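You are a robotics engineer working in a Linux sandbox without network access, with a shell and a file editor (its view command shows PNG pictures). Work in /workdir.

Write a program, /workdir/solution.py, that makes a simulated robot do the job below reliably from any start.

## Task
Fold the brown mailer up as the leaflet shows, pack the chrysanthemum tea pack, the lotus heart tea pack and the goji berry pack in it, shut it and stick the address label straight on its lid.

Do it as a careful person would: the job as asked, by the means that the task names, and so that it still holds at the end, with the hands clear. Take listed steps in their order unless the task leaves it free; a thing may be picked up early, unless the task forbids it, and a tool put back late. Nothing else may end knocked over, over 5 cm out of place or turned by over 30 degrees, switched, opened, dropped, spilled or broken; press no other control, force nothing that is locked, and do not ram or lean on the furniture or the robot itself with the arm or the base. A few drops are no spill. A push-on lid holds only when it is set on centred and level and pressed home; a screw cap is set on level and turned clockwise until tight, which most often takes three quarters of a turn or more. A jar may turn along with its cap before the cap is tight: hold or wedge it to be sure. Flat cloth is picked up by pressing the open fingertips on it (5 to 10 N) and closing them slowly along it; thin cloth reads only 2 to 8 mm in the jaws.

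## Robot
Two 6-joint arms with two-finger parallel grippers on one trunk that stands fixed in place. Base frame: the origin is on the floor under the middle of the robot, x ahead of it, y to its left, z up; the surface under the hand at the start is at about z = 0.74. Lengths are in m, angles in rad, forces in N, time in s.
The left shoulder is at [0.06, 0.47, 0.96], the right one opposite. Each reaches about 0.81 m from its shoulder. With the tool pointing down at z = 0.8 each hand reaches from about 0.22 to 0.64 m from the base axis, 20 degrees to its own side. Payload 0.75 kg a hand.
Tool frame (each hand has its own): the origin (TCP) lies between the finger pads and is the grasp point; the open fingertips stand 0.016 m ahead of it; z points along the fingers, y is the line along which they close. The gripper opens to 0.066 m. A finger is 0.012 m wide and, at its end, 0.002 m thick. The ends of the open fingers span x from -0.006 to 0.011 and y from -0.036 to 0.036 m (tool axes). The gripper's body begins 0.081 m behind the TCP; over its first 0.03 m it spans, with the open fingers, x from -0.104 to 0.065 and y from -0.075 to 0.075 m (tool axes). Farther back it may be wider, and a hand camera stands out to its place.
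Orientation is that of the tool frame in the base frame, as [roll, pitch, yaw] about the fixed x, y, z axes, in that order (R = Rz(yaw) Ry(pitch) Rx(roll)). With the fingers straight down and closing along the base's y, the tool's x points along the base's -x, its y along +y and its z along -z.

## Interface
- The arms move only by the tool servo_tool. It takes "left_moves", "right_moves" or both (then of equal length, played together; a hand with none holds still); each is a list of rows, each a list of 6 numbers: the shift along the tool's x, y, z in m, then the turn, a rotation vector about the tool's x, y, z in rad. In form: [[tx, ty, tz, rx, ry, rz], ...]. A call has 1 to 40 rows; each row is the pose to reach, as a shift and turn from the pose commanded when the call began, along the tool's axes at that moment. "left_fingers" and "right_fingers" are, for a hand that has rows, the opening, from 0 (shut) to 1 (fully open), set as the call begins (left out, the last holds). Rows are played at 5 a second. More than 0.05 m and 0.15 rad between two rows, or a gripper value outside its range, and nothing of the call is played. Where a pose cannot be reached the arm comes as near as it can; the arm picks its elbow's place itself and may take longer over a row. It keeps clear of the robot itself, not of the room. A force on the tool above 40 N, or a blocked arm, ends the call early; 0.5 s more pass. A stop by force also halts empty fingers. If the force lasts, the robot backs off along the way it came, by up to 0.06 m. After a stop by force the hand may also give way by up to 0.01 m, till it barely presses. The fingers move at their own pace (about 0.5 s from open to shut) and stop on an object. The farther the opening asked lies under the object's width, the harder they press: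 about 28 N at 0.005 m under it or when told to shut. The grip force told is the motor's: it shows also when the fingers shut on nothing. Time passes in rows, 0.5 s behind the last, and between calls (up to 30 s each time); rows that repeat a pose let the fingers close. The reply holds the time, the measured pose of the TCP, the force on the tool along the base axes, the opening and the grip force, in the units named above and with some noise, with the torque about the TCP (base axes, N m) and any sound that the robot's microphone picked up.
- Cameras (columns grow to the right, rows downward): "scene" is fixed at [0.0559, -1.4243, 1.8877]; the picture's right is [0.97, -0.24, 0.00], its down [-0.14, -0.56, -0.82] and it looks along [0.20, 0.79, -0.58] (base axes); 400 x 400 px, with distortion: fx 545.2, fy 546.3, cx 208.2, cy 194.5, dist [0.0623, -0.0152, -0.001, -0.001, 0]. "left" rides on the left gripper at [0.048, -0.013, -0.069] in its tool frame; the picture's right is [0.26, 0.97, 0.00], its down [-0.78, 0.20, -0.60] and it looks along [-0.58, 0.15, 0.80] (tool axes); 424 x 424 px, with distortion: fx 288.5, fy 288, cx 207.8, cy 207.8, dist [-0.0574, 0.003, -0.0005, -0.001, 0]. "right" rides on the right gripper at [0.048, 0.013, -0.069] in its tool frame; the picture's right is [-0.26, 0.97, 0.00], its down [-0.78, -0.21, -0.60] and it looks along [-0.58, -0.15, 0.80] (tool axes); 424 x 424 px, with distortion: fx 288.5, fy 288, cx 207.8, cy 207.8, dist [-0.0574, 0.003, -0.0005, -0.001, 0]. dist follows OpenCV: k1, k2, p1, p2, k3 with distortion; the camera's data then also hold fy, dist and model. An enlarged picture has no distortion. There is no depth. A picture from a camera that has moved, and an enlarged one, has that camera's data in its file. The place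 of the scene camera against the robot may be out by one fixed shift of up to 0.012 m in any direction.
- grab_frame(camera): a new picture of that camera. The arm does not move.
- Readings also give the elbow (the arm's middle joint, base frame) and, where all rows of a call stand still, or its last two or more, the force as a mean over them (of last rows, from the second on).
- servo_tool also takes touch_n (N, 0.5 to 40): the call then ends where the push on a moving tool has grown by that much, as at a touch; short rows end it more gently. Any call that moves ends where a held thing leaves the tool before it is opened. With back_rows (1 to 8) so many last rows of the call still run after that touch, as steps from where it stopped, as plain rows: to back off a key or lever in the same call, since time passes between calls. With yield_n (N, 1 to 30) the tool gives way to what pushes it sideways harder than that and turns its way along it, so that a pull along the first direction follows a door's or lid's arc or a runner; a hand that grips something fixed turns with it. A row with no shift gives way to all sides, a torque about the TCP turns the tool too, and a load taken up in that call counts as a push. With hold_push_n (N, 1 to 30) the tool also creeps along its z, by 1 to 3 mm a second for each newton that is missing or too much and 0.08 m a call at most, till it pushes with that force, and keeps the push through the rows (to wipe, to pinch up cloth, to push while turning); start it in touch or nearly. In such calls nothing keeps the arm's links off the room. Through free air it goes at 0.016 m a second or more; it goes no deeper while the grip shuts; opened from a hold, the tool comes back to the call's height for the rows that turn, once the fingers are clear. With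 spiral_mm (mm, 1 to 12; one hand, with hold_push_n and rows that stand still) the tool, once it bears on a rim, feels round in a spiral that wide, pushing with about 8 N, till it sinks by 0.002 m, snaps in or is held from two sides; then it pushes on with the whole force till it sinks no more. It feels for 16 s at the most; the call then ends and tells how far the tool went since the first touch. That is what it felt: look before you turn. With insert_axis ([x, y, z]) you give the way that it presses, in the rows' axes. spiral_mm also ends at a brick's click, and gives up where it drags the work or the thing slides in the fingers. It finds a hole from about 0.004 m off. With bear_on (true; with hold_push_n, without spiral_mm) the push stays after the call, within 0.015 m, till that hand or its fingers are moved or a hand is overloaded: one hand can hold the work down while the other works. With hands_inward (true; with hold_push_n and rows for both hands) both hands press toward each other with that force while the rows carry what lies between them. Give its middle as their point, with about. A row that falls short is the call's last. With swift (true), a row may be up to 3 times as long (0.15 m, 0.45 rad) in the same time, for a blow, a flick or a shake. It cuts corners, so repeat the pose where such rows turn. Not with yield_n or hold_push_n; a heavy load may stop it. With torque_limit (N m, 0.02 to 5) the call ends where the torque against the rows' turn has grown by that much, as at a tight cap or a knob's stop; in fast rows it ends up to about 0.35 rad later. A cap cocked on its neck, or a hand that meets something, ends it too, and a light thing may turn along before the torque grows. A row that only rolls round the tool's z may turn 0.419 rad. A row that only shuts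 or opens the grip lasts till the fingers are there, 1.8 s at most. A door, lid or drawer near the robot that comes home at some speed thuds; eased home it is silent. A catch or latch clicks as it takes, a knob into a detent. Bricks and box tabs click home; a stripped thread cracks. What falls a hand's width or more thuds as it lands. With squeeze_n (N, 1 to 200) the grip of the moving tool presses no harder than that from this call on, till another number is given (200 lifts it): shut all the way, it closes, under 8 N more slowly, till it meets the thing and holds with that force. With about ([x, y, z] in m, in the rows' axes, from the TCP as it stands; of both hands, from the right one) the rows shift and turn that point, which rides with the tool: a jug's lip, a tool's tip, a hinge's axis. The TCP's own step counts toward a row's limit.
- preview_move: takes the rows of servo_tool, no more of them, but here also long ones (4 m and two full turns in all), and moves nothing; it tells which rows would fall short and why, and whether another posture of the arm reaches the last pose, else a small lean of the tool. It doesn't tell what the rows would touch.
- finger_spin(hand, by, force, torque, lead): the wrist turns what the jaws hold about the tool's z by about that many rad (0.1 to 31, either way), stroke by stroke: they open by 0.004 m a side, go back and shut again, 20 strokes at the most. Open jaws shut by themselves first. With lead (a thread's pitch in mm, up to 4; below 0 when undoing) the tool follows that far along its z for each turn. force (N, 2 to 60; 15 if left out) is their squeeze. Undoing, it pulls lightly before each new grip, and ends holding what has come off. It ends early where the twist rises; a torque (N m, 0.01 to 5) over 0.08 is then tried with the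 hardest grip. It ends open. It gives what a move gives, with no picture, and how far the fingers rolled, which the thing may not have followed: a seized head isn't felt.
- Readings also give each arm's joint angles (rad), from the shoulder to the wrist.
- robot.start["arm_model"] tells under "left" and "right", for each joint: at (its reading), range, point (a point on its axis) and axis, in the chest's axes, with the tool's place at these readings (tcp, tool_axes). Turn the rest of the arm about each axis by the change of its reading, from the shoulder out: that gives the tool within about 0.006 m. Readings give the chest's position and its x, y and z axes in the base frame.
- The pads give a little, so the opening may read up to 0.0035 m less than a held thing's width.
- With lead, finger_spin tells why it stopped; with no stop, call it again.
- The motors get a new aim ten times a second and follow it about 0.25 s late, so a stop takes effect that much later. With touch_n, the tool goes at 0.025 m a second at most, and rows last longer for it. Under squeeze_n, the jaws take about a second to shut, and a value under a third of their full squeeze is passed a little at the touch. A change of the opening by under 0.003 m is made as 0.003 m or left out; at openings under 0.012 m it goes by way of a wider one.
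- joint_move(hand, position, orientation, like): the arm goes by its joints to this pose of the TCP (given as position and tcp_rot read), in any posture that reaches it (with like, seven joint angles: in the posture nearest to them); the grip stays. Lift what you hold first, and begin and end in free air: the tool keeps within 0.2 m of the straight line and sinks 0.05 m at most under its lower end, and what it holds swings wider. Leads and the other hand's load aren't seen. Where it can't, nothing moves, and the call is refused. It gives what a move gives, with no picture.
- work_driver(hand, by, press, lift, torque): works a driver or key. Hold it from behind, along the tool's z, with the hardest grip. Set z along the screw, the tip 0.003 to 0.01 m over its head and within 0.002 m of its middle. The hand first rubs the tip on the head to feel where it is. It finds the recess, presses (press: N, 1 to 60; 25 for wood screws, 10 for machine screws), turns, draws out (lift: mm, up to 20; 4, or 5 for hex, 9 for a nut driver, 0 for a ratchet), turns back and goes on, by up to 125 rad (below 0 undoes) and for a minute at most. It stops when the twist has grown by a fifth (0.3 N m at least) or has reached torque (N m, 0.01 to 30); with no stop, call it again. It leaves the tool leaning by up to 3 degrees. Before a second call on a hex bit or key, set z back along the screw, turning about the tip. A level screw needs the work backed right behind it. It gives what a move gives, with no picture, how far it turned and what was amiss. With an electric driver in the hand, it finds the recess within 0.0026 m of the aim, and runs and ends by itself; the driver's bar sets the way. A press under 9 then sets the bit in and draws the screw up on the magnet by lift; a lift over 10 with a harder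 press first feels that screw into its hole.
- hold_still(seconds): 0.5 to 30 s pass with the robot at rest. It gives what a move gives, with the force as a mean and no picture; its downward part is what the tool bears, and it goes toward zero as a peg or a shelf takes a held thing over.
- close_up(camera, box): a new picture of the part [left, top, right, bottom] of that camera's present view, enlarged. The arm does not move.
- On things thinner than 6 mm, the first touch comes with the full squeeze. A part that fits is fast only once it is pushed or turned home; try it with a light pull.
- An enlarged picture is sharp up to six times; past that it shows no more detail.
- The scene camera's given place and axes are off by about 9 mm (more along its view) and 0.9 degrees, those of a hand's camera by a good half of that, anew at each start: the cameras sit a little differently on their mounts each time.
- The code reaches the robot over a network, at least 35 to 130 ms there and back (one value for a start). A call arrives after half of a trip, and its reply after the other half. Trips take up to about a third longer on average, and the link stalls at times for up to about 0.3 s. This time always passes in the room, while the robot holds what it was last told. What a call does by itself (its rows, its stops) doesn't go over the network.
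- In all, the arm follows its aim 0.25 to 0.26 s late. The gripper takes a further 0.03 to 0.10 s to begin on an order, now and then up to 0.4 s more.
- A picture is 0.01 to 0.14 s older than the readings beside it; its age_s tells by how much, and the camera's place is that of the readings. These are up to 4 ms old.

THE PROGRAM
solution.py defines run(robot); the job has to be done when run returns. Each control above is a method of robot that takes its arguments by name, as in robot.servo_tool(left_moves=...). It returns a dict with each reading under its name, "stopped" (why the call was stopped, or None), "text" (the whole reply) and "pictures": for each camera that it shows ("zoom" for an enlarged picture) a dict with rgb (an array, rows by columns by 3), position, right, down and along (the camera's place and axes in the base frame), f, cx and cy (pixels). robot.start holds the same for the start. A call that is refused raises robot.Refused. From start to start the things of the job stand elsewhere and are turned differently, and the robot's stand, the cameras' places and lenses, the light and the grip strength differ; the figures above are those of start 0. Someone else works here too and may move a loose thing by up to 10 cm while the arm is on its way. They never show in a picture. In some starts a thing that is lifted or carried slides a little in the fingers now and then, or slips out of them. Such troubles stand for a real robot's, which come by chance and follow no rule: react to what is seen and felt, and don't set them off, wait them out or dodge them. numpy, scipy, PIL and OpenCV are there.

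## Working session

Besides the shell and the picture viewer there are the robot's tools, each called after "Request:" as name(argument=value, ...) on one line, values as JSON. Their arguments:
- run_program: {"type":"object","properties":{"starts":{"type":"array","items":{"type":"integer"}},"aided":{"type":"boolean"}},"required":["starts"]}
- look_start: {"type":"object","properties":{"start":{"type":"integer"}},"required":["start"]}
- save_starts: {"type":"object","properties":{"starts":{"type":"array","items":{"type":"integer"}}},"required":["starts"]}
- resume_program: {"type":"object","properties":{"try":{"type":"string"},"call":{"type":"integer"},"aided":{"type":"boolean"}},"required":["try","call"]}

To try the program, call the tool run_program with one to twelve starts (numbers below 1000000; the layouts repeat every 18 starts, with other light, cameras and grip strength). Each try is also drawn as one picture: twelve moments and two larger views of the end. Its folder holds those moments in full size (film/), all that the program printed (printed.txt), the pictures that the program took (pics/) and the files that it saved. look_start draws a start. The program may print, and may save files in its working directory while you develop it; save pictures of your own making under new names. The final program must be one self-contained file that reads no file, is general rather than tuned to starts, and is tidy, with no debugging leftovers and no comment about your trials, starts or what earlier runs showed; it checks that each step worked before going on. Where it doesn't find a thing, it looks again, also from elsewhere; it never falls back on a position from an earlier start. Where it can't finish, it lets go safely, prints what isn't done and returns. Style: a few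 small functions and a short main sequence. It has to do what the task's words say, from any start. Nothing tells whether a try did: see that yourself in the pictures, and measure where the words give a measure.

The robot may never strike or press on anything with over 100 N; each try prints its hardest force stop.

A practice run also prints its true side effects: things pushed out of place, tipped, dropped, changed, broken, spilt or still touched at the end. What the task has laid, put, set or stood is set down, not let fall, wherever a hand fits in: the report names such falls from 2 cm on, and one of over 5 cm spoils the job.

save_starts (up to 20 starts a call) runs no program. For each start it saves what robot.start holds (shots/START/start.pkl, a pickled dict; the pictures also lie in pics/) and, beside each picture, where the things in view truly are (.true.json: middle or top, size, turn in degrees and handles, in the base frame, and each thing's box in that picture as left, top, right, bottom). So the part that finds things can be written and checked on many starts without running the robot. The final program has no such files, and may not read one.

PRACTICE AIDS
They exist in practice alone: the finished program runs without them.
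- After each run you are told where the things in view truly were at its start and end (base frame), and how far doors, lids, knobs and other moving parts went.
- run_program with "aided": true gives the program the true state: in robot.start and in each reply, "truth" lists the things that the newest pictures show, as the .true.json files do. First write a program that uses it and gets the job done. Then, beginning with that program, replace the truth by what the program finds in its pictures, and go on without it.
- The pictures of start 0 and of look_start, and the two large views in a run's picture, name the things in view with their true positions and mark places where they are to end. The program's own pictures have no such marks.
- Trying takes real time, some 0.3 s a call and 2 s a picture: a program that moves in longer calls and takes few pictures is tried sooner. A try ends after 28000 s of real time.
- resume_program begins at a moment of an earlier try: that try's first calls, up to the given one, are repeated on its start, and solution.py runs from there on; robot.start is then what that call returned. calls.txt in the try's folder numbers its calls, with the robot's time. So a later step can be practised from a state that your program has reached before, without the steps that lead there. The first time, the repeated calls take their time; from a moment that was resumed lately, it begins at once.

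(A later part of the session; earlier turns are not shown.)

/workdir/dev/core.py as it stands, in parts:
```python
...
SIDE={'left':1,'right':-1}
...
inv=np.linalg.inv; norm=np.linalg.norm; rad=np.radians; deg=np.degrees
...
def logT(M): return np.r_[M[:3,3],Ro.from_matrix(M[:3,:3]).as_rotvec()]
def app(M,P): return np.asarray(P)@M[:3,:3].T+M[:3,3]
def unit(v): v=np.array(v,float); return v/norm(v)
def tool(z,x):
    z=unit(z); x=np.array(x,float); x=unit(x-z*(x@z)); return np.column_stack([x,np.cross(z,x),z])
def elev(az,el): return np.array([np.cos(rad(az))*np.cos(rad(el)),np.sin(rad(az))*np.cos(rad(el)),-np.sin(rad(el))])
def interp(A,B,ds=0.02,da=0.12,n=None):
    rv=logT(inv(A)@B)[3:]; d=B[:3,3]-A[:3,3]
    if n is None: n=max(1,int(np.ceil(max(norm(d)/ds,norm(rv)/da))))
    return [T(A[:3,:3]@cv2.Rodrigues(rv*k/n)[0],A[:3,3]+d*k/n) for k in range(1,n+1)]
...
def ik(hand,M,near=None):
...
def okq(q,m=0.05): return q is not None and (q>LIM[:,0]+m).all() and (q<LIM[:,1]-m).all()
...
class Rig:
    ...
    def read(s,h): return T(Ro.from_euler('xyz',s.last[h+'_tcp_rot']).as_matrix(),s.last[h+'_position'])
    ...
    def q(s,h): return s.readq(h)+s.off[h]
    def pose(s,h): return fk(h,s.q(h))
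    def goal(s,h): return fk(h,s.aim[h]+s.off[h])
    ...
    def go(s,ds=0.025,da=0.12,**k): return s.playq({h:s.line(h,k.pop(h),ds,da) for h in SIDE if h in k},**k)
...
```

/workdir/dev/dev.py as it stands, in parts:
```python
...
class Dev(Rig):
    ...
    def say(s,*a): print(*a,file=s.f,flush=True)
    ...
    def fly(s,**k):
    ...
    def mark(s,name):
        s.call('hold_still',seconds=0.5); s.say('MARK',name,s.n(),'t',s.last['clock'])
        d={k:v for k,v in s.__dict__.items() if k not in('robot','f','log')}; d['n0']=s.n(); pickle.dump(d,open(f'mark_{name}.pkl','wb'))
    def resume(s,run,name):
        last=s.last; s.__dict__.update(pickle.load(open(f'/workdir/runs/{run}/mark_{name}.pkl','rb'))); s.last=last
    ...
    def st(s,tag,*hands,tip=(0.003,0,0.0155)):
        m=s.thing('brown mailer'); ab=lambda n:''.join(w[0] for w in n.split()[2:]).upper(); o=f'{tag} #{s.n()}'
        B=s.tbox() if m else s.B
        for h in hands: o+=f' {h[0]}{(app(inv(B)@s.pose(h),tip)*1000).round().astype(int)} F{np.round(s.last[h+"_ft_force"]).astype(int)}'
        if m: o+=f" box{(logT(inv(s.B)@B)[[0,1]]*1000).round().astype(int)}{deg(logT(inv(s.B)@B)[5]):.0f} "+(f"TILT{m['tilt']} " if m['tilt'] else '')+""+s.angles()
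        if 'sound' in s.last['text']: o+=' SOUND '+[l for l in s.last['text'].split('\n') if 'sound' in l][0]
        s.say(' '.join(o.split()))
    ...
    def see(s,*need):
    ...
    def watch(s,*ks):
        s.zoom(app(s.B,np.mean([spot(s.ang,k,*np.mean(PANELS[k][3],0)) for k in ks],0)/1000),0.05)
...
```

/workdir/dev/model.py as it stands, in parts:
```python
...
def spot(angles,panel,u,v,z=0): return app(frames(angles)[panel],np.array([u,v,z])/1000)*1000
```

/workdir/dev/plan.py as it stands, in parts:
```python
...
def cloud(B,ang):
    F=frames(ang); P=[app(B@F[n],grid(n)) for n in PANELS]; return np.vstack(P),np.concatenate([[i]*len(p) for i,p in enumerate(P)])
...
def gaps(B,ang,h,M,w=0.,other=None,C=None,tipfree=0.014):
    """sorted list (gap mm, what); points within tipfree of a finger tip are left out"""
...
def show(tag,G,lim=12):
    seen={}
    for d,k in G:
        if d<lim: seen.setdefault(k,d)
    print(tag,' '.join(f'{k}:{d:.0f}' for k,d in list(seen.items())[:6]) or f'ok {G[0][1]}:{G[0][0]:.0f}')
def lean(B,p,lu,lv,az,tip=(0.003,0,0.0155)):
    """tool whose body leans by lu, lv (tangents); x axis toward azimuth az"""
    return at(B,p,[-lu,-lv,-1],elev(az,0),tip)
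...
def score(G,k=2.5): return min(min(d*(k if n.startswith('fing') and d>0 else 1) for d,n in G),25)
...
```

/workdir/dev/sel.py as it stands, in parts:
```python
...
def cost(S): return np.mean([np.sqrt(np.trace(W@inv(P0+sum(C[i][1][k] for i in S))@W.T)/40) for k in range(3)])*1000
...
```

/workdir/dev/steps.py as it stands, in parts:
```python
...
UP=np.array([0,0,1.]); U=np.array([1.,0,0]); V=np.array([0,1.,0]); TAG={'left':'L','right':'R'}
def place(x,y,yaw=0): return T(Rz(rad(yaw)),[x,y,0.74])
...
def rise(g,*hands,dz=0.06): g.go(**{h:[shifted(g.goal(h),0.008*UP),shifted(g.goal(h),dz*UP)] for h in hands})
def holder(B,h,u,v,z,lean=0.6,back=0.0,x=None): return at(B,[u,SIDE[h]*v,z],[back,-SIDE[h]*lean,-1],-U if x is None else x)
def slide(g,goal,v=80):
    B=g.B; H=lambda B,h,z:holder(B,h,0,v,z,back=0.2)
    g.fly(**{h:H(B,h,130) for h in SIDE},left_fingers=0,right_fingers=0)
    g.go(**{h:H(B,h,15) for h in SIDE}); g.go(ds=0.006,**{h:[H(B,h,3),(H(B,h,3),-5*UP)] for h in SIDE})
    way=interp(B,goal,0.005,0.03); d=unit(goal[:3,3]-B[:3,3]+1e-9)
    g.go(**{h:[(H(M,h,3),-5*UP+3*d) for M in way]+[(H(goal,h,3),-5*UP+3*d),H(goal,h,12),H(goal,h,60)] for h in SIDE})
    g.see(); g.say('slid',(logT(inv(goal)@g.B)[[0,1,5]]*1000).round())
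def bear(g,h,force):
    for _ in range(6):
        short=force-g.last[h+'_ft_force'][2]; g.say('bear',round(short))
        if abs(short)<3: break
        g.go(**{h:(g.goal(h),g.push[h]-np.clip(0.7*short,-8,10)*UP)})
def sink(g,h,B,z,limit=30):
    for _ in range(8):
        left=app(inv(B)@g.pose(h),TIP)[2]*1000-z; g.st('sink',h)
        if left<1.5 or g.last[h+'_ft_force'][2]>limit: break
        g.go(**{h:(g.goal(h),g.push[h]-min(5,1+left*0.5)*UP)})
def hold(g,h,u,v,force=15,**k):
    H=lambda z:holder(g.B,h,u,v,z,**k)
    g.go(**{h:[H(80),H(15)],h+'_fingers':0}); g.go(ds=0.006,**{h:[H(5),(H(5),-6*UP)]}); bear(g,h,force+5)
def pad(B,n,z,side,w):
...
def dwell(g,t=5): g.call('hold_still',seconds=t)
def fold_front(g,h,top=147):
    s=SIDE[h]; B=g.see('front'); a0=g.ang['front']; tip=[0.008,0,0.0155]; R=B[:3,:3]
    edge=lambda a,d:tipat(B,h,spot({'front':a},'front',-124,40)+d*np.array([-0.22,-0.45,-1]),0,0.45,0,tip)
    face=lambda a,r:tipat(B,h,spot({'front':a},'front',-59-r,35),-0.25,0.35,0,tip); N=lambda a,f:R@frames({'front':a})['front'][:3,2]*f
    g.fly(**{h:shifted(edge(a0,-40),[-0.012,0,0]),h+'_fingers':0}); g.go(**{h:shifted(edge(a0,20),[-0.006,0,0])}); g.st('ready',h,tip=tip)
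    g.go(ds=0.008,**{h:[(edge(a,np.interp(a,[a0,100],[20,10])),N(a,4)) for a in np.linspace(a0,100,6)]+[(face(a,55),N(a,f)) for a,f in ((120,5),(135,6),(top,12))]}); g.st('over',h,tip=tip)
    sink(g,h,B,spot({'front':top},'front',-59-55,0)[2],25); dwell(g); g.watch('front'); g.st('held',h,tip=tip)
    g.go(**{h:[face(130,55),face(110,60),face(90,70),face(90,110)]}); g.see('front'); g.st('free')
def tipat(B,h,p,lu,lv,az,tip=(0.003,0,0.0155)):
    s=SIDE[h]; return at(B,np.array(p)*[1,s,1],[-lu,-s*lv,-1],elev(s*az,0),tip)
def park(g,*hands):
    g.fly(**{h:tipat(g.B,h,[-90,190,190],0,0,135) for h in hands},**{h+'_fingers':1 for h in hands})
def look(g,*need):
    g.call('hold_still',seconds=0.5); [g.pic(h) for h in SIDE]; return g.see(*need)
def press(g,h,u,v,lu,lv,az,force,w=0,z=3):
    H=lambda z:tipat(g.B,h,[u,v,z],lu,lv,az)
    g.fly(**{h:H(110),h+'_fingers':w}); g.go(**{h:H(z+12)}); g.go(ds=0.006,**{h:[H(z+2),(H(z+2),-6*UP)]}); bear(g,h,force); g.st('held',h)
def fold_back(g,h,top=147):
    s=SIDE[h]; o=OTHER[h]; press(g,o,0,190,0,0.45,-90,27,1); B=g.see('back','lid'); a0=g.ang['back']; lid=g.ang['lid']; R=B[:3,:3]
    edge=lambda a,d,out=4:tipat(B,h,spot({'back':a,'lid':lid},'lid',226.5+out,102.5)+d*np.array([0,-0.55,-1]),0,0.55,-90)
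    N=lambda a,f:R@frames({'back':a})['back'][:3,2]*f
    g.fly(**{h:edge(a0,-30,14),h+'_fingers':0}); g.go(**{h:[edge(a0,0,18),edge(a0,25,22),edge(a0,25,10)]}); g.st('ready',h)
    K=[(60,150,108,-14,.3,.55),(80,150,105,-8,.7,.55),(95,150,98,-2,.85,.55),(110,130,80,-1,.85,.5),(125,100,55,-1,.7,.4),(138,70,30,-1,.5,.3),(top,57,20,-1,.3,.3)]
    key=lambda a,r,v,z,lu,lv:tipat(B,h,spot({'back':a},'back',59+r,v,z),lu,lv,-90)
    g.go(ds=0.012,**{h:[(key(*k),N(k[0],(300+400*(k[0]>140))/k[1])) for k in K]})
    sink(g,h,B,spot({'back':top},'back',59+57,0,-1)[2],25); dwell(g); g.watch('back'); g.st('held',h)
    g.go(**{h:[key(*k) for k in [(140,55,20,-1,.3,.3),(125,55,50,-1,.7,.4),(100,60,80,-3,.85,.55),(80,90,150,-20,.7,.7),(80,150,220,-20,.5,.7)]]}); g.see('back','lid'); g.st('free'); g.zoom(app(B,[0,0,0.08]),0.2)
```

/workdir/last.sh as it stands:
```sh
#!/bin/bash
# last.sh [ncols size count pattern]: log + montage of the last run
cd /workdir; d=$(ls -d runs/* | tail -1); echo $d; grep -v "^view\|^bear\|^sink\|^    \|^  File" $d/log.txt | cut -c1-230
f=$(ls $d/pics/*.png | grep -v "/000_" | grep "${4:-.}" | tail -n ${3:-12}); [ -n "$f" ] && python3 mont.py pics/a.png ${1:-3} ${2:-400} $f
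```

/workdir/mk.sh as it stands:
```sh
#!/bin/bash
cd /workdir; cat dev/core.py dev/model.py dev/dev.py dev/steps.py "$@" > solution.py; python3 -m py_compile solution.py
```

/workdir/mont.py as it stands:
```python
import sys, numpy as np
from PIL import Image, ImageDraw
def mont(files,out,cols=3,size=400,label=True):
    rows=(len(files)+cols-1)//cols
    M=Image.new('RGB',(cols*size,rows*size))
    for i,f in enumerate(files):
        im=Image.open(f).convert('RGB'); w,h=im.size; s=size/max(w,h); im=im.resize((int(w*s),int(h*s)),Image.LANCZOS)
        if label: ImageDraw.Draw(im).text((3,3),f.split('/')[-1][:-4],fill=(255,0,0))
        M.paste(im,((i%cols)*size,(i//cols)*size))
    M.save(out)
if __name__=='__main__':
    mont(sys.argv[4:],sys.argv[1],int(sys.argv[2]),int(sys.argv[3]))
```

Request:
resume_program(try="023_start3", call=65, aided=true)

```text
start 3: the program ran to its end; ended at 166 s after 56 calls; force stops 0; side effects: tp box left inner is still touched; picture: runs/032_start3/film.png
truly, at the start (base frame, m): brown mailer middle [0.328, -0.001, 0.741], turned -94.0 degrees; chrysanthemum tea pack middle [0.521, 0.203, 0.756], turned -4.0 degrees; brown mailer inside top [0.332, -0.001, 0.743], turned -94.0 degrees; lotus heart tea pack middle [0.532, 0.29, 0.756], turned -11.0 degrees; goji berry pack middle [0.543, 0.378, 0.756], turned -5.0 degrees; address label middle [0.382, -0.39, 0.815], turned -79.0 degrees; brown mailer left inner wall middle [0.34, 0.201, 0.742], turned to -0.0 degrees (shut 90.0, open 0.0); brown mailer left wall top middle [0.338, 0.165, 0.742], turned to -0.0 degrees (shut 90.0, open 0.0); brown mailer left outer wall middle [0.336, 0.13, 0.741], turned to 0.0 degrees (shut 90.0, open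 0.0); brown mailer right front ear middle [0.23, -0.117, 0.741], turned to -0.0 degrees (shut 90.0, open 0.0); brown mailer right outer wall middle [0.32, -0.132, 0.741], turned to 0.0 degrees (shut 90.0, open 0.0); brown mailer front wall middle [0.237, 0.005, 0.741], turned to 0.0 degrees (shut 90.0, open 0.0); brown mailer right wall top middle [0.318, -0.168, 0.741], turned to -0.0 degrees (shut 90.0, open 0.0); brown mailer left back ear middle [0.425, 0.114, 0.741], turned to 0.0 degrees (shut 90.0, open 0.0); brown mailer left front ear middle [0.245, 0.125, 0.741], turned to -0.0 degrees (shut 90.0, open 0.0); brown mailer right inner wall middle [0.316, -0.203, 0.741], turned to -0.0 degrees (shut 90.0, open 0.0)
truly, at the end (base frame, m): brown mailer middle [0.375, -0.031, 0.742], turned -88.0 degrees; chrysanthemum tea pack middle [0.521, 0.203, 0.756], turned -4.0 degrees; brown mailer inside top [0.379, -0.031, 0.743], turned -88.0 degrees; lotus heart tea pack middle [0.532, 0.29, 0.756], turned -11.0 degrees; goji berry pack middle [0.543, 0.378, 0.756], turned -5.0 degrees; address label middle [0.382, -0.39, 0.815], turned -79.0 degrees; brown mailer left inner wall middle [0.367, 0.171, 0.741], turned to 0.1 degrees (shut 90.0, open 0.0); brown mailer left wall top middle [0.369, 0.135, 0.741], turned to -0.1 degrees (shut 90.0, open 0.0); brown mailer left outer wall middle [0.37, 0.099, 0.741], turned to -0.0 degrees (shut 90.0, open 0.0); brown mailer right lid wing middle [0.541, -0.136, 0.81], turned to 1.2 degrees (shut 90.0, open 0.0); brown mailer left front ear middle [0.302, 0.086, 0.772], turned to -18.6 degrees (shut 90.0, open 0.0); brown mailer left back ear middle [0.455, 0.093, 0.759], turned to -0.0 degrees (shut 90.0, open 0.0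); brown mailer tuck flap middle [0.608, -0.022, 0.857], turned to -0.2 degrees (shut 90.0, open 0.0); brown mailer lid middle [0.536, -0.025, 0.81], turned to -0.5 degrees (shut 90.0, open 0.0); brown mailer right back ear middle [0.465, -0.149, 0.759], turned to -0.0 degrees (shut 90.0, open 0.0); brown mailer left lid wing middle [0.532, 0.086, 0.81], turned to 0.0 degrees (shut 90.0, open 0.0)
truly, parts that move: brown mailer left inner wall turns from 90 (shut) to 0 (open) degrees: -0 at the start, -0 to 0.1 on the way, 0.1 at the end; brown mailer left wall top turns from 90 (shut) to 0 (open) degrees: -0 at the start, -0.1 to -0 on the way, -0.1 at the end; brown mailer left outer wall turns from 90 (shut) to 0 (open) degrees: 0 at the start, 0 to 0.1 on the way, -0 at the end; brown mailer right front ear turns from 90 (shut) to 0 (open) degrees: -0 at the start, -39.8 to -0 on the way, -18.6 at the end; brown mailer right outer wall turns from 90 (shut) to 0 (open) degrees: 0 at the start, 0 to 0 on the way, 0 at the end; brown mailer front wall turns from 90 (shut) to 0 (open) degrees: 0 at the start, 0 to 149.9 on the way, 87.2 at the end; brown mailer right wall top turns from 90 (shut) to 0 (open) degrees: -0 at the start, -0.1 to -0 on the way, -0.1 at the end; brown mailer left back ear turns from 90 (shut) to 0 (open) degrees: 0 at the start, 0 to 0 on the way, -0 at the end
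```

```bash
cd /workdir; ./last.sh 4 400 4 "left\|right"
```

```text
runs/032_start3
start #66 box[0 0]0 back=33
held #78 l[29 25 5] F[ 0 0 27] box[ 2 -4]0 back=33
prise front 0.4 #79 box[0 0]0 back=33
load #85 r[-125 -25 1] F[-10 -4 3] box[2 1]1 back=33
top #86 r[-82 -25 63] F[-3 -6 0] box[5 0]2 back=34 front=3
prise front 2.9 #88 box[0 0]0 back=34 front=3
load #94 r[-123 -22 2] F[-14 -6 3] box[0 0]0 back=34 front=4
top #95 r[-86 -24 58] F[-8 -8 -1] box[3 0]1 back=34 front=67
prise front 30.6 #97 box[0 0]0 back=34 front=31
MARK prised 99 t 127.4
ready #102 r[-126 -26 19] F[-3 -4 2] box[ 0 -1]0 back=34 front=31
over #103 r[-15 -34 36] F[-13 -10 15] box[ 0 -1]0 back=34 fearL=-17 fearR=-17 front=144
held #106 r[-11 -34 31] F[-8 -3 8] box[ 0 -1]0 back=34 fearL=-40 fearR=-40 front=150
free #108 box[0 0]0 back=34 fearL=-19 fearR=-19 front=87
MARK front 115 t 154.1
held #119 l[ -3 194 5] F[-6 3 25] box[ 1 -1]0 back=34 fearL=-19 fearR=-19 front=87
Traceback (most recent call last):
<run_path>.Unreachable: right [ 0.6  -0.12  0.84] None
```

View /workdir/pics/a.png

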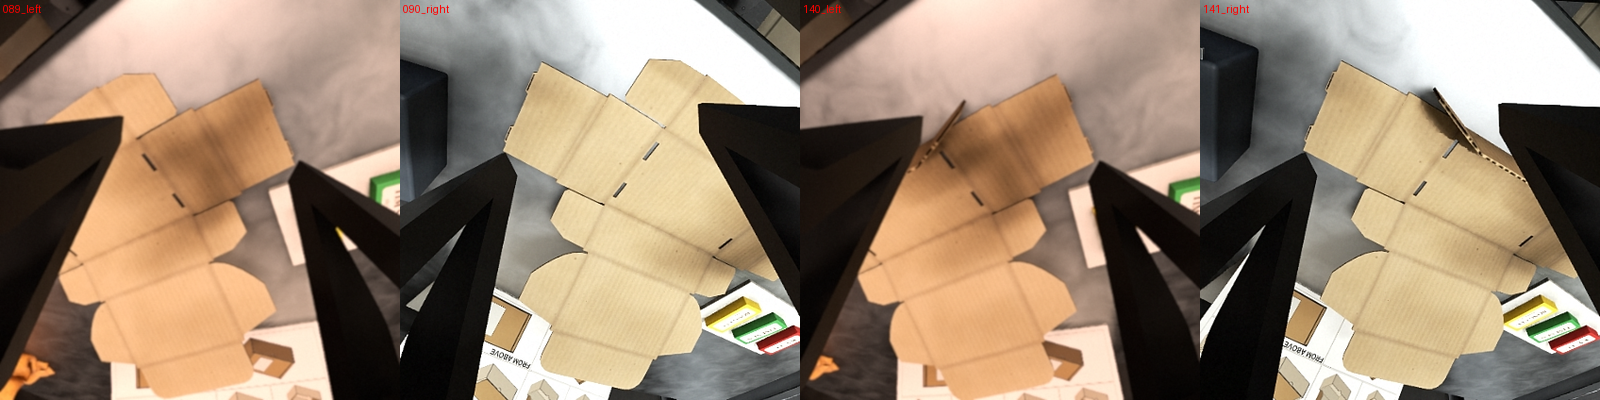

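```bash
cd /workdir; python3 - <<'E'
s=open('dev/steps.py').read()
a=s.index('def slide'); b=s.index('def bear')
s=s[:a]+'''def slide(g,goal,v=150):
    B=g.B; H=lambda B,h,z:tipat(B,h,[0,v,z],0,0.25,180)
    g.fly(**{h:H(B,h,110) for h in SIDE},left_fingers=0,right_fingers=0)
    g.go(**{h:H(B,h,15) for h in SIDE}); g.go(ds=0.006,**{h:[H(B,h,3),(H(B,h,3),-5*UP)] for h in SIDE}); g.st('slide',*SIDE)
    way=interp(B,goal,0.005,0.03); d=unit(goal[:3,3]-B[:3,3]+1e-9)
    g.go(**{h:[(H(M,h,3),-5*UP+3*d) for M in way]+[(H(goal,h,3),-5*UP+3*d),H(goal,h,12),H(goal,h,110)] for h in SIDE})
    g.see(); g.say('slid',(logT(inv(goal)@g.B)[[0,1,5]]*1000).round())
'''+s[b:]
s=s.replace("tipat(g.B,h,[-90,190,190],0,0,135)","tipat(g.B,h,[-70,150,190],-0.25,0.3,135)")
open('dev/steps.py','w').write(s)
E
cat > dev/e.py <<'E'
def main(g):
    g.resume('032_start3','front'); g.see('back','lid'); g.st('start'); slide(g,place(0.33,-0.025),170); park(g,*SIDE); look(g)
    fold_back(g,'right'); rise(g,'left',dz=0.1); park(g,*SIDE); look(g,'front','bearL','bearR','fearL','fearR'); g.say(g.ang); g.mark('back')
E
./mk.sh dev/e.py
```

```text
(no output)
```

Request:
resume_program(try="032_start3", call=115, aided=true)

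```text
start 3: the program ran to its end; ended at 212 s after 49 calls; force stops 0; side effects: none; picture: runs/033_start3/film.png
truly, at the start (base frame, m): brown mailer middle [0.328, -0.001, 0.741], turned -94.0 degrees; chrysanthemum tea pack middle [0.521, 0.203, 0.756], turned -4.0 degrees; brown mailer inside top [0.332, -0.001, 0.743], turned -94.0 degrees; lotus heart tea pack middle [0.532, 0.29, 0.756], turned -11.0 degrees; goji berry pack middle [0.543, 0.378, 0.756], turned -5.0 degrees; address label middle [0.382, -0.39, 0.815], turned -79.0 degrees; brown mailer left inner wall middle [0.34, 0.201, 0.742], turned to -0.0 degrees (shut 90.0, open 0.0); brown mailer left wall top middle [0.338, 0.165, 0.742], turned to -0.0 degrees (shut 90.0, open 0.0); brown mailer left outer wall middle [0.336, 0.13, 0.741], turned to 0.0 degrees (shut 90.0, open 0.0); brown mailer right front ear middle [0.23, -0.117, 0.741], turned to -0.0 degrees (shut 90.0, open 0.0); brown mailer right outer wall middle [0.32, -0.132, 0.741], turned to 0.0 degrees (shut 90.0, open 0.0); brown mailer front wall middle [0.237, 0.005, 0.741], turned to 0.0 degrees (shut 90.0, open 0.0); brown mailer right wall top middle [0.318, -0.168, 0.741], turned to -0.0 degrees (shut 90.0, open 0.0); brown mailer left back ear middle [0.425, 0.114, 0.741], turned to 0.0 degrees (shut 90.0, open 0.0); brown mailer left front ear middle [0.245, 0.125, 0.741], turned to -0.0 degrees (shut 90.0, open 0.0); brown mailer right inner wall middle [0.316, -0.203, 0.741], turned to -0.0 degrees (shut 90.0, open 0.0)
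truly, at the end (base frame, m): brown mailer middle [0.333, -0.032, 0.741], turned -88.0 degrees; chrysanthemum tea pack middle [0.521, 0.203, 0.756], turned -4.0 degrees; brown mailer inside top [0.337, -0.031, 0.743], turned -88.0 degrees; lotus heart tea pack middle [0.532, 0.29, 0.756], turned -11.0 degrees; goji berry pack middle [0.543, 0.378, 0.756], turned -5.0 degrees; address label middle [0.382, -0.39, 0.815], turned -79.0 degrees; brown mailer left lid wing middle [0.378, 0.081, 0.864], turned to 0.0 degrees (shut 90.0, open 0.0); brown mailer right lid wing middle [0.386, -0.141, 0.864], turned to 0.1 degrees (shut 90.0, open 0.0); brown mailer left front ear middle [0.253, 0.085, 0.769], turned to -18.6 degrees (shut 90.0, open 0.0); brown mailer right front ear middle [0.262, -0.154, 0.769], turned to -18.6 degrees (shut 90.0, open 0.0); brown mailer tuck flap middle [0.375, -0.03, 0.95], turned to -0.2 degrees (shut 90.0, open 0.0); brown mailer lid middle [0.382, -0.03, 0.864], turned to -0.3 degrees (shut 90.0, open 0.0); brown mailer left wall top middle [0.327, 0.135, 0.742], turned to -0.1 degrees (shut 90.0, open 0.0); brown mailer left outer wall middle [0.328, 0.099, 0.742], turned to 0.0 degrees (shut 90.0, open 0.0); brown mailer left inner wall middle [0.325, 0.17, 0.742], turned to 0.1 degrees (shut 90.0, open 0.0); brown mailer right wall top middle [0.339, -0.198, 0.742], turned to -0.0 degrees (shut 90.0, open 0.0)
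truly, parts that move: brown mailer left inner wall turns from 90 (shut) to 0 (open) degrees: -0 at the start, -0 to 0.4 on the way, 0.1 at the end; brown mailer left wall top turns from 90 (shut) to 0 (open) degrees: -0 at the start, -0.3 to -0 on the way, -0.1 at the end; brown mailer left outer wall turns from 90 (shut) to 0 (open) degrees: 0 at the start, 0 to 0.1 on the way, 0 at the end; brown mailer right front ear turns from 90 (shut) to 0 (open) degrees: -0 at the start, -39.8 to -0 on the way, -18.6 at the end; brown mailer right outer wall turns from 90 (shut) to 0 (open) degrees: 0 at the start, 0 to 0 on the way, 0 at the end; brown mailer front wall turns from 90 (shut) to 0 (open) degrees: 0 at the start, 0 to 149.9 on the way, 73.9 at the end; brown mailer right wall top turns from 90 (shut) to 0 (open) degrees: -0 at the start, -0.1 to -0 on the way, -0 at the end; brown mailer left back ear turns from 90 (shut) to 0 (open) degrees: 0 at the start, -73.2 to 0 on the way, -36.9 at the end
```

```bash
cd /workdir; ./last.sh 4 400 4 "left\|right"
```

```text
runs/033_start3
unseen {'lid'}
start #121 box[0 0]0 back=35 fearL=-19 fearR=-19 front=87
slide #124 l[ -1 175 3] F[-3 5 18] r[ -2 -168 3] F[2 2 3] box[ 1 -1]0 back=34 fearL=-19 fearR=-19 front=86
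slid [10. -3. 56.]
held #136 l[ -2 194 5] F[-4 3 28] box[ 1 -2]0 back=34 fearL=-19 fearR=-19 front=87
ready #139 r[211 -90 75] F[11 5 -1] box[0 0]0 back=34 fearL=-19 front=87
held #147 r[ 2 -21 24] F[ 4 5 17] box[-1 0]0 back=161 bearL=-73 bearR=-73 front=74 lid=-12
free #149 box[0 0]0 back=95 bearL=-37 bearR=-37 fearL=-19 front=75
unseen {'bearL', 'bearR'}
{'outerR': np.float64(0.0), 'topR': -0.0, 'topL': -0.1, 'outerL': 0.0, 'innerR': 0.1, 'innerL': 0.1, 'fearR': -18.6, 'bearR': -36.9, 'fearL': -18.6, 'bearL': -36.9, 'front': np.float64(74.0), 'wingR': 0.1, 'lid': -0.3, 'back': np.
MARK back 164 t 211.8
```

```bash
cd /workdir; grep -n "sink\|bear" runs/033_start3/log.txt | cut -c1-200; grep -n "sink" runs/032_start3/log.txt | cut -c1-200
```

```text
5:bear 10
6:bear 4
7:bear -1
10:sink #140 r[ 13 -21 44] F[ 8 1 11] box[-1 0]0 back=140 bearL=-4 bearR=-4 fearL=-19 front=87 lid=2
11:sink #141 r[ 13 -21 43] F[ 6 -1 11] box[-1 0]0 back=141 bearL=-8 bearR=-8 fearL=-19 front=87 lid=2
12:sink #142 r[ 11 -21 41] F[ 4 -1 18] box[-1 0]0 back=144 bearL=-13 bearR=-13 fearL=-19 front=87 lid=2
13:sink #143 r[ 9 -21 38] F[ 0 -4 21] box[-1 0]0 back=146 bearL=-19 bearR=-19 fearL=-19 front=87 lid=2
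14:sink #144 r[ 8 -21 37] F[ 3 -2 25] box[-1 0]0 back=148 bearL=-24 bearR=-24 fearL=-19 front=87 lid=2
15:sink #145 r[ 7 -21 35] F[ 3 0 28] box[-1 0]0 back=150 bearL=-29 bearR=-29 fearL=-19 front=87 lid=2
16:held #147 r[ 2 -21 24] F[ 4 5 17] box[-1 0]0 back=161 bearL=-73 bearR=-73 front=74 lid=-12
17:free #149 box[0 0]0 back=95 bearL=-37 bearR=-37 fearL=-19 front=75
18:unseen {'bearL', 'bearR'}
19:{'outerR': np.float64(0.0), 'topR': -0.0, 'topL': -0.1, 'outerL': 0.0, 'innerR': 0.1, 'innerL': 0.1, 'fearR': -18.6, 'bearR': -36.9, 'fearL': -18.6, 'bearL': -36.9, 'front': np.float64(74.0), 'wing
17:sink #103 r[-20 -34 35] F[-13 -10 15] box[ 0 -1]0 back=34 fearL=-17 fearR=-17 front=144
18:sink #104 r[-18 -34 32] F[-9 -8 13] box[ 0 -1]0 back=34 fearL=-28 fearR=-28 front=148
```

View /workdir/pics/a.png

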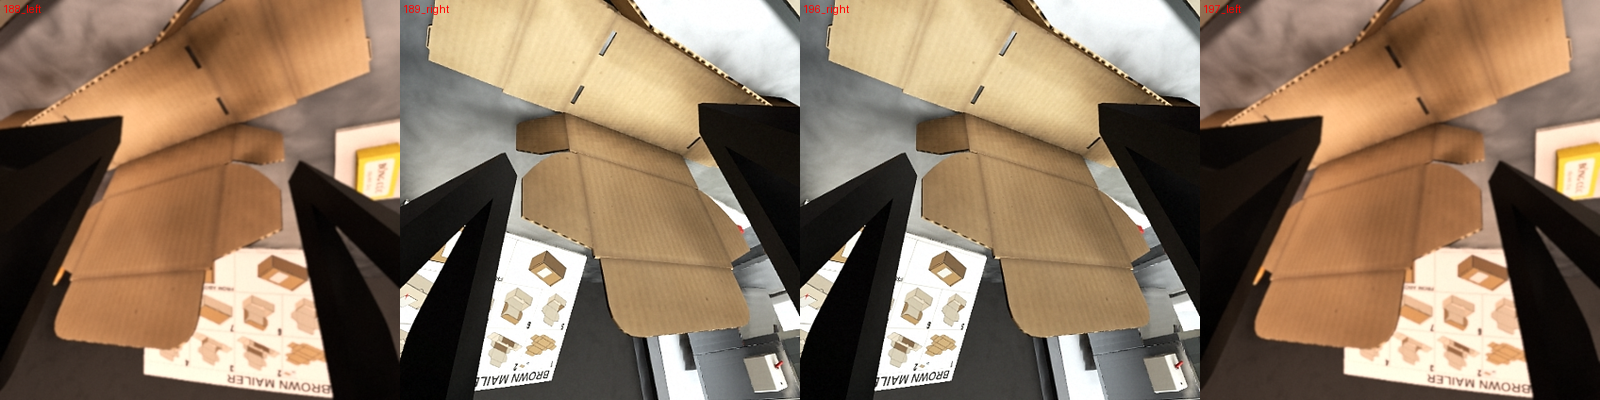

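```bash
cd /workdir
python3 - <<'E'
s=open('dev/steps.py').read()
a=s.index('def slide'); b=s.index('def hold(')
s=s[:a]+'''def slide(g,goal,v=150):
    B=g.B; H=lambda B,h,z:tipat(B,h,[0,v,z],0,0.25,180)
    g.fly(**{h:H(B,h,110) for h in SIDE},left_fingers=0,right_fingers=0)
    g.go(**{h:H(B,h,15) for h in SIDE}); g.go(ds=0.006,**{h:[H(B,h,3),(H(B,h,3),-5*UP)] for h in SIDE}); bear(g,SIDE,13); g.st('slide',*SIDE)
    slip={h:miss(g,h)*[1,1,0] for h in SIDE}; way=interp(B,goal,0.005,0.03)
    g.go(**{h:[(H(M,h,3),g.push[h]+3*unit(H(goal,h,3)[:3,3]-H(B,h,3)[:3,3])) for M in way] for h in SIDE})
    for _ in range(3): g.go(**{h:(g.goal(h),g.push[h]+700*(miss(g,h)*[1,1,0]-slip[h])) for h in SIDE}); g.st('slide',*SIDE)
    g.go(**{h:[H(goal,h,12),H(goal,h,110)] for h in SIDE})
    g.see(); g.say('slid',(logT(inv(goal)@g.B)[[0,1,5]]*1000).round())
def miss(g,h): return app(g.goal(h),TIP)-app(g.pose(h),TIP)
def bear(g,hands,force):
    for _ in range(6):
        short={h:force-g.last[h+'_ft_force'][2] for h in hands}; g.say('bear',short)
        if max(map(abs,short.values()))<3: break
        g.go(**{h:(g.goal(h),g.push[h]-np.clip(0.7*d,-8,10)*UP) for h,d in short.items()})
def crease(g,h,n,limit=27,steps=8):
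    for _ in range(steps):
        more=min(np.clip(800*miss(g,h)@n,-4,4),limit+np.array(g.last[h+'_ft_force'])@n)
        g.go(**{h:(g.goal(h),g.push[h]+more*n)}); g.st('sink',h)
'''+s[b:]
s=s.replace("bear(g,h,force+5)","bear(g,[h],force+5)").replace("bear(g,h,force); g.st","bear(g,[h],force); g.st")
s=s.replace("def fold_front(g,h,top=147)","def fold_front(g,h,top=143)").replace("sink(g,h,B,spot({'front':top},'front',-59-55,0)[2],25); dwell(g); g.watch('front')","crease(g,h,N(top,1)); g.watch('front')").replace("(top,12))]","(top,8))]")
s=s.replace("def fold_back(g,h,top=147)","def fold_back(g,h,top=143)").replace("sink(g,h,B,spot({'back':top},'back',59+57,0,-1)[2],25); dwell(g);","crease(g,h,N(top,1));").replace("(138,70,30,-1,.5,.3),(top,57","(136,70,30,-1,.5,.3),(top,57").replace("(300+400*(k[0]>140))/k[1]","(300+200*(k[0]>140))/k[1]")
s=s.replace("tipat(g.B,h,[-70,150,190],-0.25,0.3,135)","tipat(g.B,h,[-100,170,200],-0.2,0.25,135)")
open('dev/steps.py','w').write(s)
E
./mk.sh dev/e.py
```

```text
(no output)
```

Request:
resume_program(try="032_start3", call=115, aided=true)

```text
start 3: the program ran to its end; ended at 212 s after 57 calls; force stops 0; side effects: none; picture: runs/034_start3/film.png
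truly, at the start (base frame, m): brown mailer middle [0.328, -0.001, 0.741], turned -94.0 degrees; chrysanthemum tea pack middle [0.521, 0.203, 0.756], turned -4.0 degrees; brown mailer inside top [0.332, -0.001, 0.743], turned -94.0 degrees; lotus heart tea pack middle [0.532, 0.29, 0.756], turned -11.0 degrees; goji berry pack middle [0.543, 0.378, 0.756], turned -5.0 degrees; address label middle [0.382, -0.39, 0.815], turned -79.0 degrees; brown mailer left inner wall middle [0.34, 0.201, 0.742], turned to -0.0 degrees (shut 90.0, open 0.0); brown mailer left wall top middle [0.338, 0.165, 0.742], turned to -0.0 degrees (shut 90.0, open 0.0); brown mailer left outer wall middle [0.336, 0.13, 0.741], turned to 0.0 degrees (shut 90.0, open 0.0); brown mailer right front ear middle [0.23, -0.117, 0.741], turned to -0.0 degrees (shut 90.0, open 0.0); brown mailer right outer wall middle [0.32, -0.132, 0.741], turned to 0.0 degrees (shut 90.0, open 0.0); brown mailer front wall middle [0.237, 0.005, 0.741], turned to 0.0 degrees (shut 90.0, open 0.0); brown mailer right wall top middle [0.318, -0.168, 0.741], turned to -0.0 degrees (shut 90.0, open 0.0); brown mailer left back ear middle [0.425, 0.114, 0.741], turned to 0.0 degrees (shut 90.0, open 0.0); brown mailer left front ear middle [0.245, 0.125, 0.741], turned to -0.0 degrees (shut 90.0, open 0.0); brown mailer right inner wall middle [0.316, -0.203, 0.741], turned to -0.0 degrees (shut 90.0, open 0.0)
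truly, at the end (base frame, m): brown mailer middle [0.322, -0.033, 0.741], turned -92.0 degrees; chrysanthemum tea pack middle [0.521, 0.203, 0.756], turned -4.0 degrees; brown mailer inside top [0.326, -0.033, 0.743], turned -92.0 degrees; lotus heart tea pack middle [0.532, 0.29, 0.756], turned -11.0 degrees; goji berry pack middle [0.543, 0.378, 0.756], turned -5.0 degrees; address label middle [0.382, -0.39, 0.815], turned -79.0 degrees; brown mailer left front ear middle [0.256, 0.089, 0.772], turned to -18.6 degrees (shut 90.0, open 0.0); brown mailer right front ear middle [0.249, -0.151, 0.772], turned to -18.6 degrees (shut 90.0, open 0.0); brown mailer left lid wing middle [0.408, 0.076, 0.862], turned to 0.0 degrees (shut 90.0, open 0.0); brown mailer right lid wing middle [0.402, -0.146, 0.862], turned to 1.3 degrees (shut 90.0, open 0.0); brown mailer left wall top middle [0.326, 0.134, 0.742], turned to -0.2 degrees (shut 90.0, open 0.0); brown mailer left inner wall middle [0.327, 0.169, 0.742], turned to 0.1 degrees (shut 90.0, open 0.0); brown mailer left outer wall middle [0.325, 0.098, 0.742], turned to 0.0 degrees (shut 90.0, open 0.0); brown mailer right wall top middle [0.317, -0.2, 0.742], turned to -0.1 degrees (shut 90.0, open 0.0); brown mailer right inner wall middle [0.316, -0.235, 0.742], turned to 0.2 degrees (shut 90.0, open 0.0); brown mailer right outer wall middle [0.318, -0.164, 0.742], turned to 0.1 degrees (shut 90.0, open 0.0)
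truly, parts that move: brown mailer left inner wall turns from 90 (shut) to 0 (open) degrees: -0 at the start, -0 to 0.4 on the way, 0.1 at the end; brown mailer left wall top turns from 90 (shut) to 0 (open) degrees: -0 at the start, -0.3 to -0 on the way, -0.2 at the end; brown mailer left outer wall turns from 90 (shut) to 0 (open) degrees: 0 at the start, -0.2 to 0 on the way, 0 at the end; brown mailer right front ear turns from 90 (shut) to 0 (open) degrees: -0 at the start, -18.6 to -0 on the way, -18.6 at the end; brown mailer right outer wall turns from 90 (shut) to 0 (open) degrees: 0 at the start, 0 to 0.1 on the way, 0.1 at the end; brown mailer front wall turns from 90 (shut) to 0 (open) degrees: 0 at the start, 0 to 87.2 on the way, 87 at the end; brown mailer right wall top turns from 90 (shut) to 0 (open) degrees: -0 at the start, -0.1 to -0 on the way, -0.1 at the end; brown mailer left back ear turns from 90 (shut) to 0 (open) degrees: 0 at the start, -10.1 to 0 on the way, -1 at the end
```

```bash
cd /workdir; ./last.sh 4 400 4 "left\|right"; grep sink runs/034*/log.txt | cut -c1-150
```

```text
runs/034_start3
unseen {'lid'}
start #121 box[0 0]0 back=35 fearL=-19 fearR=-19 front=87
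slide #126 l[ -1 175 3] F[-2 3 14] r[ -2 -168 3] F[ 2 1 15] box[ 1 -2]0 back=34 fearL=-19 fearR=-19 front=87
slide #128 l[ -2 176 4] F[ 8 -4 5] r[ -10 -168 3] F[ 4 -1 6] box[-46 0]-2 back=33 fearL=-19 fearR=-19 front=87
slide #129 l[ -2 176 4] F[ 4 -2 5] r[ -11 -168 3] F[ 5 -2 4] box[-46 0]-2 back=34 fearL=-19 fearR=-19 front=86
slide #130 l[ -2 176 4] F[ 4 -2 4] r[ -11 -168 3] F[ 1 -4 3] box[-46 0]-2 back=34 fearL=-19 fearR=-19 front=86
slid [ 3. -3. 21.]
held #142 l[ -3 195 5] F[-6 8 25] box[ 1 -2]0 back=34 fearL=-19 fearR=-19 front=87
ready #145 r[218 -85 79] F[12 4 0] box[-1 -1]-1 back=33 fearL=-19 front=86
held #155 r[ 17 -19 40] F[ 3 -2 3] box[-6 -1]-2 back=141 bearL=-10 bearR=-10 fearL=-19 front=87
free #157 box[0 0]0 back=79 fearL=-19 front=88
unseen {'bearR', 'bearL'}
{'outerR': 0.1, 'topR': -0.1, 'topL': -0.2, 'outerL': 0.0, 'innerR': 0.2, 'innerL': 0.1, 'fearR': -18.6, 'bearR': -1.0, 'fearL': -18.6, 'bearL': -1.0, 'front': np.float64(86.0), 'wingR': 1.3, 'lid': np.float64(-0.0), 'back': np.fl
MARK back 172 t 212.1
sink #147 r[ 19 -19 41] F[ 3 -1 4] box[-5 -1]-2 back=138 bearL=-4 bearR=-4 fearL=-19 front=87
sink #148 r[ 18 -19 41] F[8 3 3] box[-5 -1]-2 back=139 bearL=-6 bearR=-6 fearL=-19 front=87
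sink #149 r[ 18 -20 41] F[ 3 -2 3] box[-5 -1]-2 back=139 bearL=-6 bearR=-6 fearL=-19 front=87
sink #150 r[ 18 -20 40] F[6 0 4] box[-5 -1]-2 back=139 bearL=-7 bearR=-7 fearL=-19 front=87
sink #151 r[ 18 -20 40] F[6 0 4] box[-5 -1]-2 back=139 bearL=-7 bearR=-7 fearL=-19 front=87
sink #152 r[ 17 -20 40] F[6 2 6] box[-5 -1]-2 back=140 bearL=-8 bearR=-8 fearL=-19 front=87
sink #153 r[ 17 -20 39] F[8 2 5] box[-5 -1]-2 back=141 bearL=-9 bearR=-9 fearL=-19 front=87
sink #154 r[ 17 -19 40] F[ 3 -2 3] box[-6 -1]-2 back=141 bearL=-10 bearR=-10 fearL=-19 front=87
```

```bash
cd /workdir; cat > dev/p1.py <<'E'
from plan import *
B=place(0.325,-0.03); h='left'
base={'back':80,'front':86,'fearL':-19,'fearR':-19}
K=[(-28,46,48,-.5,.15),(-10,46,46,-.5,.15),(30,44,42,-.45,.15),(60,40,36,-.45,.15),(90,38,30,-.5,.15),(120,38,26,-.55,.1),(145,40,25,-.6,.05)]
for az in (90,240):
  for w in (0.0,0.016):
    print('az',az,'w',w)
    for phi,rho,r,lu,lv in K:
        ang=dict(base,bearL=phi); p=spot(ang,'bearL',59+r,95+rho,0)
        R=tool([-lu,-lv,-1],elev(az,0)); tip=(0.003,np.sign(R[0,1])*w/2,0.0155)
        M=lean(B,p,lu,lv,az,tip); show(f' {phi}',gaps(B,dict(ang,bearL=max(phi,0)),h,M,w))
E
cd dev; python3 p1.py
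```

```text
az 90 w 0.0
 -28 fing-wingL:-13 rail-wingL:-6 fing-bearL:-2
 -10 fing-bearL:-2 fing-wingL:-1 rail-wingL:1
 30 fing-bearL:0 rail-wingL:10
 60 fing-bearL:-5
 90 fing-bearL:-6
 120 fing-bearL:-5
 145 fing-bearL:-2 rail-front:10
az 90 w 0.016
 -28 fing-wingL:-13 rail-wingL:-6 fing-bearL:-3
 -10 fing-wingL:-1 rail-wingL:1 fing-bearL:8
 30 fing-bearL:0
 60 fing-bearL:-5
 90 fing-bearL:-6
 120 fing-bearL:-5
 145 fing-bearL:-2 rail-front:10
az 240 w 0.0
 -28 fing-wingL:-12 rail-wingL:-8 fing-bearL:-1
 -10 fing-bearL:-2 rail-wingL:-1
 30 fing-bearL:2 rail-wingL:11
 60 fing-bearL:-5 rail-wingL:12
 90 fing-bearL:-6
 120 fing-bearL:-4
 145 fing-bearL:0 rail-fearL:10
az 240 w 0.016
 -28 fing-wingL:-12 rail-wingL:-7 fing-bearL:-5
 -10 fing-bearL:-2 rail-wingL:1
 30 fing-bearL:2
 60 fing-bearL:-5
 90 fing-bearL:-6
 120 fing-bearL:-4
 145 fing-bearL:0 rail-fearL:8
```

```bash
cd /workdir; cat >> dev/plan.py <<'E'
def _cand(a):
    B,ang,p,h,w,other,tip,azs,LU,LV,skip=a; C=cloud(B,ang); out=[]
    for az in azs:
        for lu in LU:
            for lv in LV:
                if np.hypot(lu,lv)>1.3: continue
                t=tip(tool([-lu,-lv,-1],elev(az,0)),ang) if callable(tip) else tip; M=lean(B,p,lu,lv,az,t); q=ik(h,M)
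                if not okq(q,0.15) or q[4]<0.3: continue
                G=[g for g in gaps(B,ang,h,M,w,other,C) if not any(s in g[1] for s in skip)]; out.append((score(G),az,lu,lv,q,G[:4],M))
    return out
def dp(B,keys,h,w=0.,other=None,tip=(0.003,0,0.0155),azs=range(-30,301,30),LU=np.arange(-.8,.81,.2),LV=np.arange(-.4,1.01,.2),skip=(),cap=12,turn=4.,top=2):
    """keys: (ang,p,*skip). best chain of (az,lu,lv)"""
    from multiprocessing import Pool
    global _tip
    with Pool(2) as P: S=P.map(_cand,[(B,k[0],k[1],h,w,other,tip,azs,LU,LV,tuple(skip)+tuple(k[2:])) for k in keys])
    pen=lambda c:np.array([max(0,cap-x[0])**2/10 for x in c]); cost=pen(S[0]); back=[]
    for a,b in zip(S,S[1:]):
        D=np.array([x[4] for x in a])[:,None]-np.array([x[4] for x in b])[None]; t=cost[:,None]+turn*(D[...,3:]**2).sum(-1); back.append(t.argmin(0)); cost=t.min(0)+pen(b)
    used=[]
    for i in np.argsort(cost):
        ch=[i]
        for bk in back[::-1]: ch.append(bk[ch[-1]])
        ch=[S[j][k] for j,k in enumerate(ch[::-1])]
        if any(abs(ch[0][1]-u[0])<50 and abs(ch[-1][1]-u[1])<50 for u in used): continue
        used.append((ch[0][1],ch[-1][1])); print(f'cost {cost[i]:.1f}')
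        for c in ch: show(f'   az{c[1]} ({c[2]:.1f},{c[3]:.1f})',c[5],15)
        if len(used)>=top: break
E
cat > dev/p1.py <<'E'
from plan import *
B=place(0.325,-0.03); h='left'
base={'back':82,'front':86,'fearL':-10,'fearR':-10}
K=[(-25,46,38),(0,46,40),(30,46,40),(60,44,42),(90,42,44),(120,42,44),(145,42,44)]
keys=[(dict(base,bearL=max(phi,-5)),spot(dict(base,bearL=phi),'bearL',59+r,95+rho,-3)) for phi,rho,r in K]
dp(B,keys,h,top=3)
E
cd dev; time python3 p1.py
```

```text
cost 12.0
   az60 (0.8,0.8) fing-bearL:13 cam-feeder:15
   az60 (0.8,0.8) fing-bearL:3 cam-feeder:8
   az60 (0.8,1.0) fing-bearL:5 cam-feeder:8 d405-wingL:11
   az30 (-0.2,0.4) fing-bearL:4 rail-wingL:11
   az30 (-0.2,0.4) fing-bearL:4 rail-lid:14
   az0 (-0.4,0.2) fing-bearL:5
   az0 (-0.6,0.0) fing-bearL:6 d405-platform:13
cost 12.4
   az120 (0.8,0.8) fing-bearL:10 finger1-packs:14
   az120 (0.8,0.8) fing-bearL:6 rail-wingL:14 rail-feeder:15
   az120 (0.4,0.8) fing-bearL:3 rail-feeder:7 d405-wingL:10
   az180 (-0.2,0.8) fing-bearL:6 rail-feeder:12
   az180 (-0.2,1.0) fing-bearL:5 d405-wingL:11
   az210 (-0.4,1.0) fing-bearL:5 d405-wingL:13
   az210 (-0.6,1.0) fing-bearL:4 d405-wingL:8
cost 12.6
   az60 (0.8,0.8) fing-bearL:13 cam-feeder:15
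   az60 (0.8,0.8) fing-bearL:3 cam-feeder:8
   az60 (0.8,1.0) fing-bearL:5 cam-feeder:8 d405-wingL:11
   az30 (-0.2,0.4) fing-bearL:4 rail-wingL:11
   az30 (-0.2,0.4) fing-bearL:4 rail-lid:14
   az-30 (-0.4,0.2) fing-bearL:4 cam-wingL:11
   az300 (-0.6,0.2) fing-bearL:5
real	0m7.287s
user	0m12.227s
sys	0m0.212s
```

```bash
cd /workdir; cat > dev/p1.py <<'E'
from plan import *
B=place(0.325,-0.03); h='left'
base={'back':82,'front':86,'fearL':-10,'fearR':-10}
K=[(-25,46,38),(0,46,40),(30,46,40),(60,44,42),(90,42,44),(120,42,44),(145,42,44)]
keys=[(dict(base,bearL=max(phi,-5)),spot(dict(base,bearL=phi),'bearL',59+r,95+rho,-3))+(('fing-bear',) if phi>-10 else ()) for phi,rho,r in K]
dp(B,keys,h,top=4,turn=2)
E
cd dev; time python3 p1.py
```

```text
cost 3.9
   az90 (0.8,0.8) fing-bearL:12 finger1-packs:14
   az90 (0.8,0.8) cam-feeder:12 finger1-packs:15
   az90 (0.8,0.8) d405-wingL:12 rail-wingL:13
   az30 (-0.4,-0.4) ok d405-front:15
   az30 (-0.4,-0.2) ok cam-wingL:21
   az30 (-0.4,-0.2) ok cam-wingL:20
   az30 (-0.4,-0.2) rail-lid:14 cam-lid:14
cost 4.1
   az60 (0.8,0.6) fing-bearL:13
   az60 (0.8,0.6) d405-wingL:13
   az0 (-0.2,0.2) cam-wingL:11
   az-30 (-0.4,0.0) cam-wingL:11
   az-30 (-0.4,0.0) cam-wingL:13
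   az-30 (-0.4,0.0) cam-lid:13
   az-30 (-0.6,0.0) ok cam-lid:16
cost 4.3
   az60 (0.8,0.6) fing-bearL:13
   az60 (0.8,0.6) d405-wingL:13
   az0 (-0.2,0.2) cam-wingL:11
   az-30 (-0.4,0.0) cam-wingL:11
   az300 (-0.6,0.0) ok rail-wingL:25
   az300 (-0.6,0.0) ok rail-lid:24
   az300 (-0.6,0.0) ok rail-lid:17
cost 5.1
   az90 (0.8,0.8) fing-bearL:12 finger1-packs:14
   az90 (0.8,0.8) cam-feeder:12 finger1-packs:15
   az90 (0.8,0.8) d405-wingL:12 rail-wingL:13
   az30 (-0.4,-0.2) ok rail-lid:18
   az60 (-0.4,-0.2) rail-lid:13
   az60 (-0.6,-0.2) ok d405-front:20
   az90 (-0.6,-0.2) ok rail-lid:17
real	0m7.655s
user	0m12.825s
sys	0m0.231s
```

```bash
cd /workdir; cat > dev/p1.py <<'E'
from plan import *
B=place(0.325,-0.03); h='left'
base={'back':84,'front':86,'fearL':-10,'fearR':-10}
K=[(-20,48,42),(0,46,42),(30,46,42),(60,44,42),(90,42,44),(120,42,44),(145,42,44)]
keys=[(dict(base,bearL=max(phi,-5)),spot(dict(base,bearL=phi),'bearL',59+r,95+rho,-3),'fing-bear') for phi,rho,r in K]
dp(B,keys,h,top=4,turn=40,LU=np.arange(-1.2,0.1,.15),LV=np.arange(-.6,.61,.15))
E
cd dev; time python3 p1.py
```

```text
cost 3.0
   az120 (-1.1,0.3) rail-wingL:12
   az120 (-0.9,0.3) ok rail-wingL:19
   az120 (-0.9,0.3) rail-fearL:12
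   az120 (-0.9,0.3) ok rail-fearL:21
   az120 (-0.9,0.3) ok cam-fearL:20
   az120 (-0.9,0.3) cam-fearL:13
   az120 (-0.9,0.3) rail-front:11 cam-fearL:15
cost 4.2
   az210 (-1.2,-0.1) rail-wingL:10
   az210 (-1.1,-0.1) rail-lid:14
   az210 (-0.9,0.0) cam-fearL:13
   az210 (-0.8,0.2) cam-front:14
   az210 (-0.8,0.2) ok cam-front:18
   az210 (-0.8,0.2) ok cam-front:16
   az210 (-0.8,0.2) cam-front:14 rail-fearL:14
cost 4.9
   az300 (-1.1,0.0) cam-wingL:8 rail-wingL:9
   az300 (-0.9,0.0) rail-fearL:11 cam-wingL:13
   az300 (-0.8,0.2) d405-feeder:14
   az300 (-0.8,0.2) ok rail-fearL:25
   az300 (-0.8,0.2) ok rail-platform:26
   az300 (-0.8,0.2) ok rail-fearL:25
   az300 (-0.8,0.2) ok rail-front:18
cost 5.3
   az60 (-1.1,0.2) rail-wingL:9
   az60 (-0.9,0.2) rail-fearL:12 d405-front:13
   az60 (-0.9,0.2) rail-fearL:11
   az60 (-0.9,0.2) ok d405-platform:19
   az60 (-0.9,0.2) d405-platform:13
   az60 (-0.9,0.2) ok d405-platform:17
   az60 (-0.9,0.2) rail-fearL:8
real	0m9.179s
user	0m15.440s
sys	0m0.345s
```

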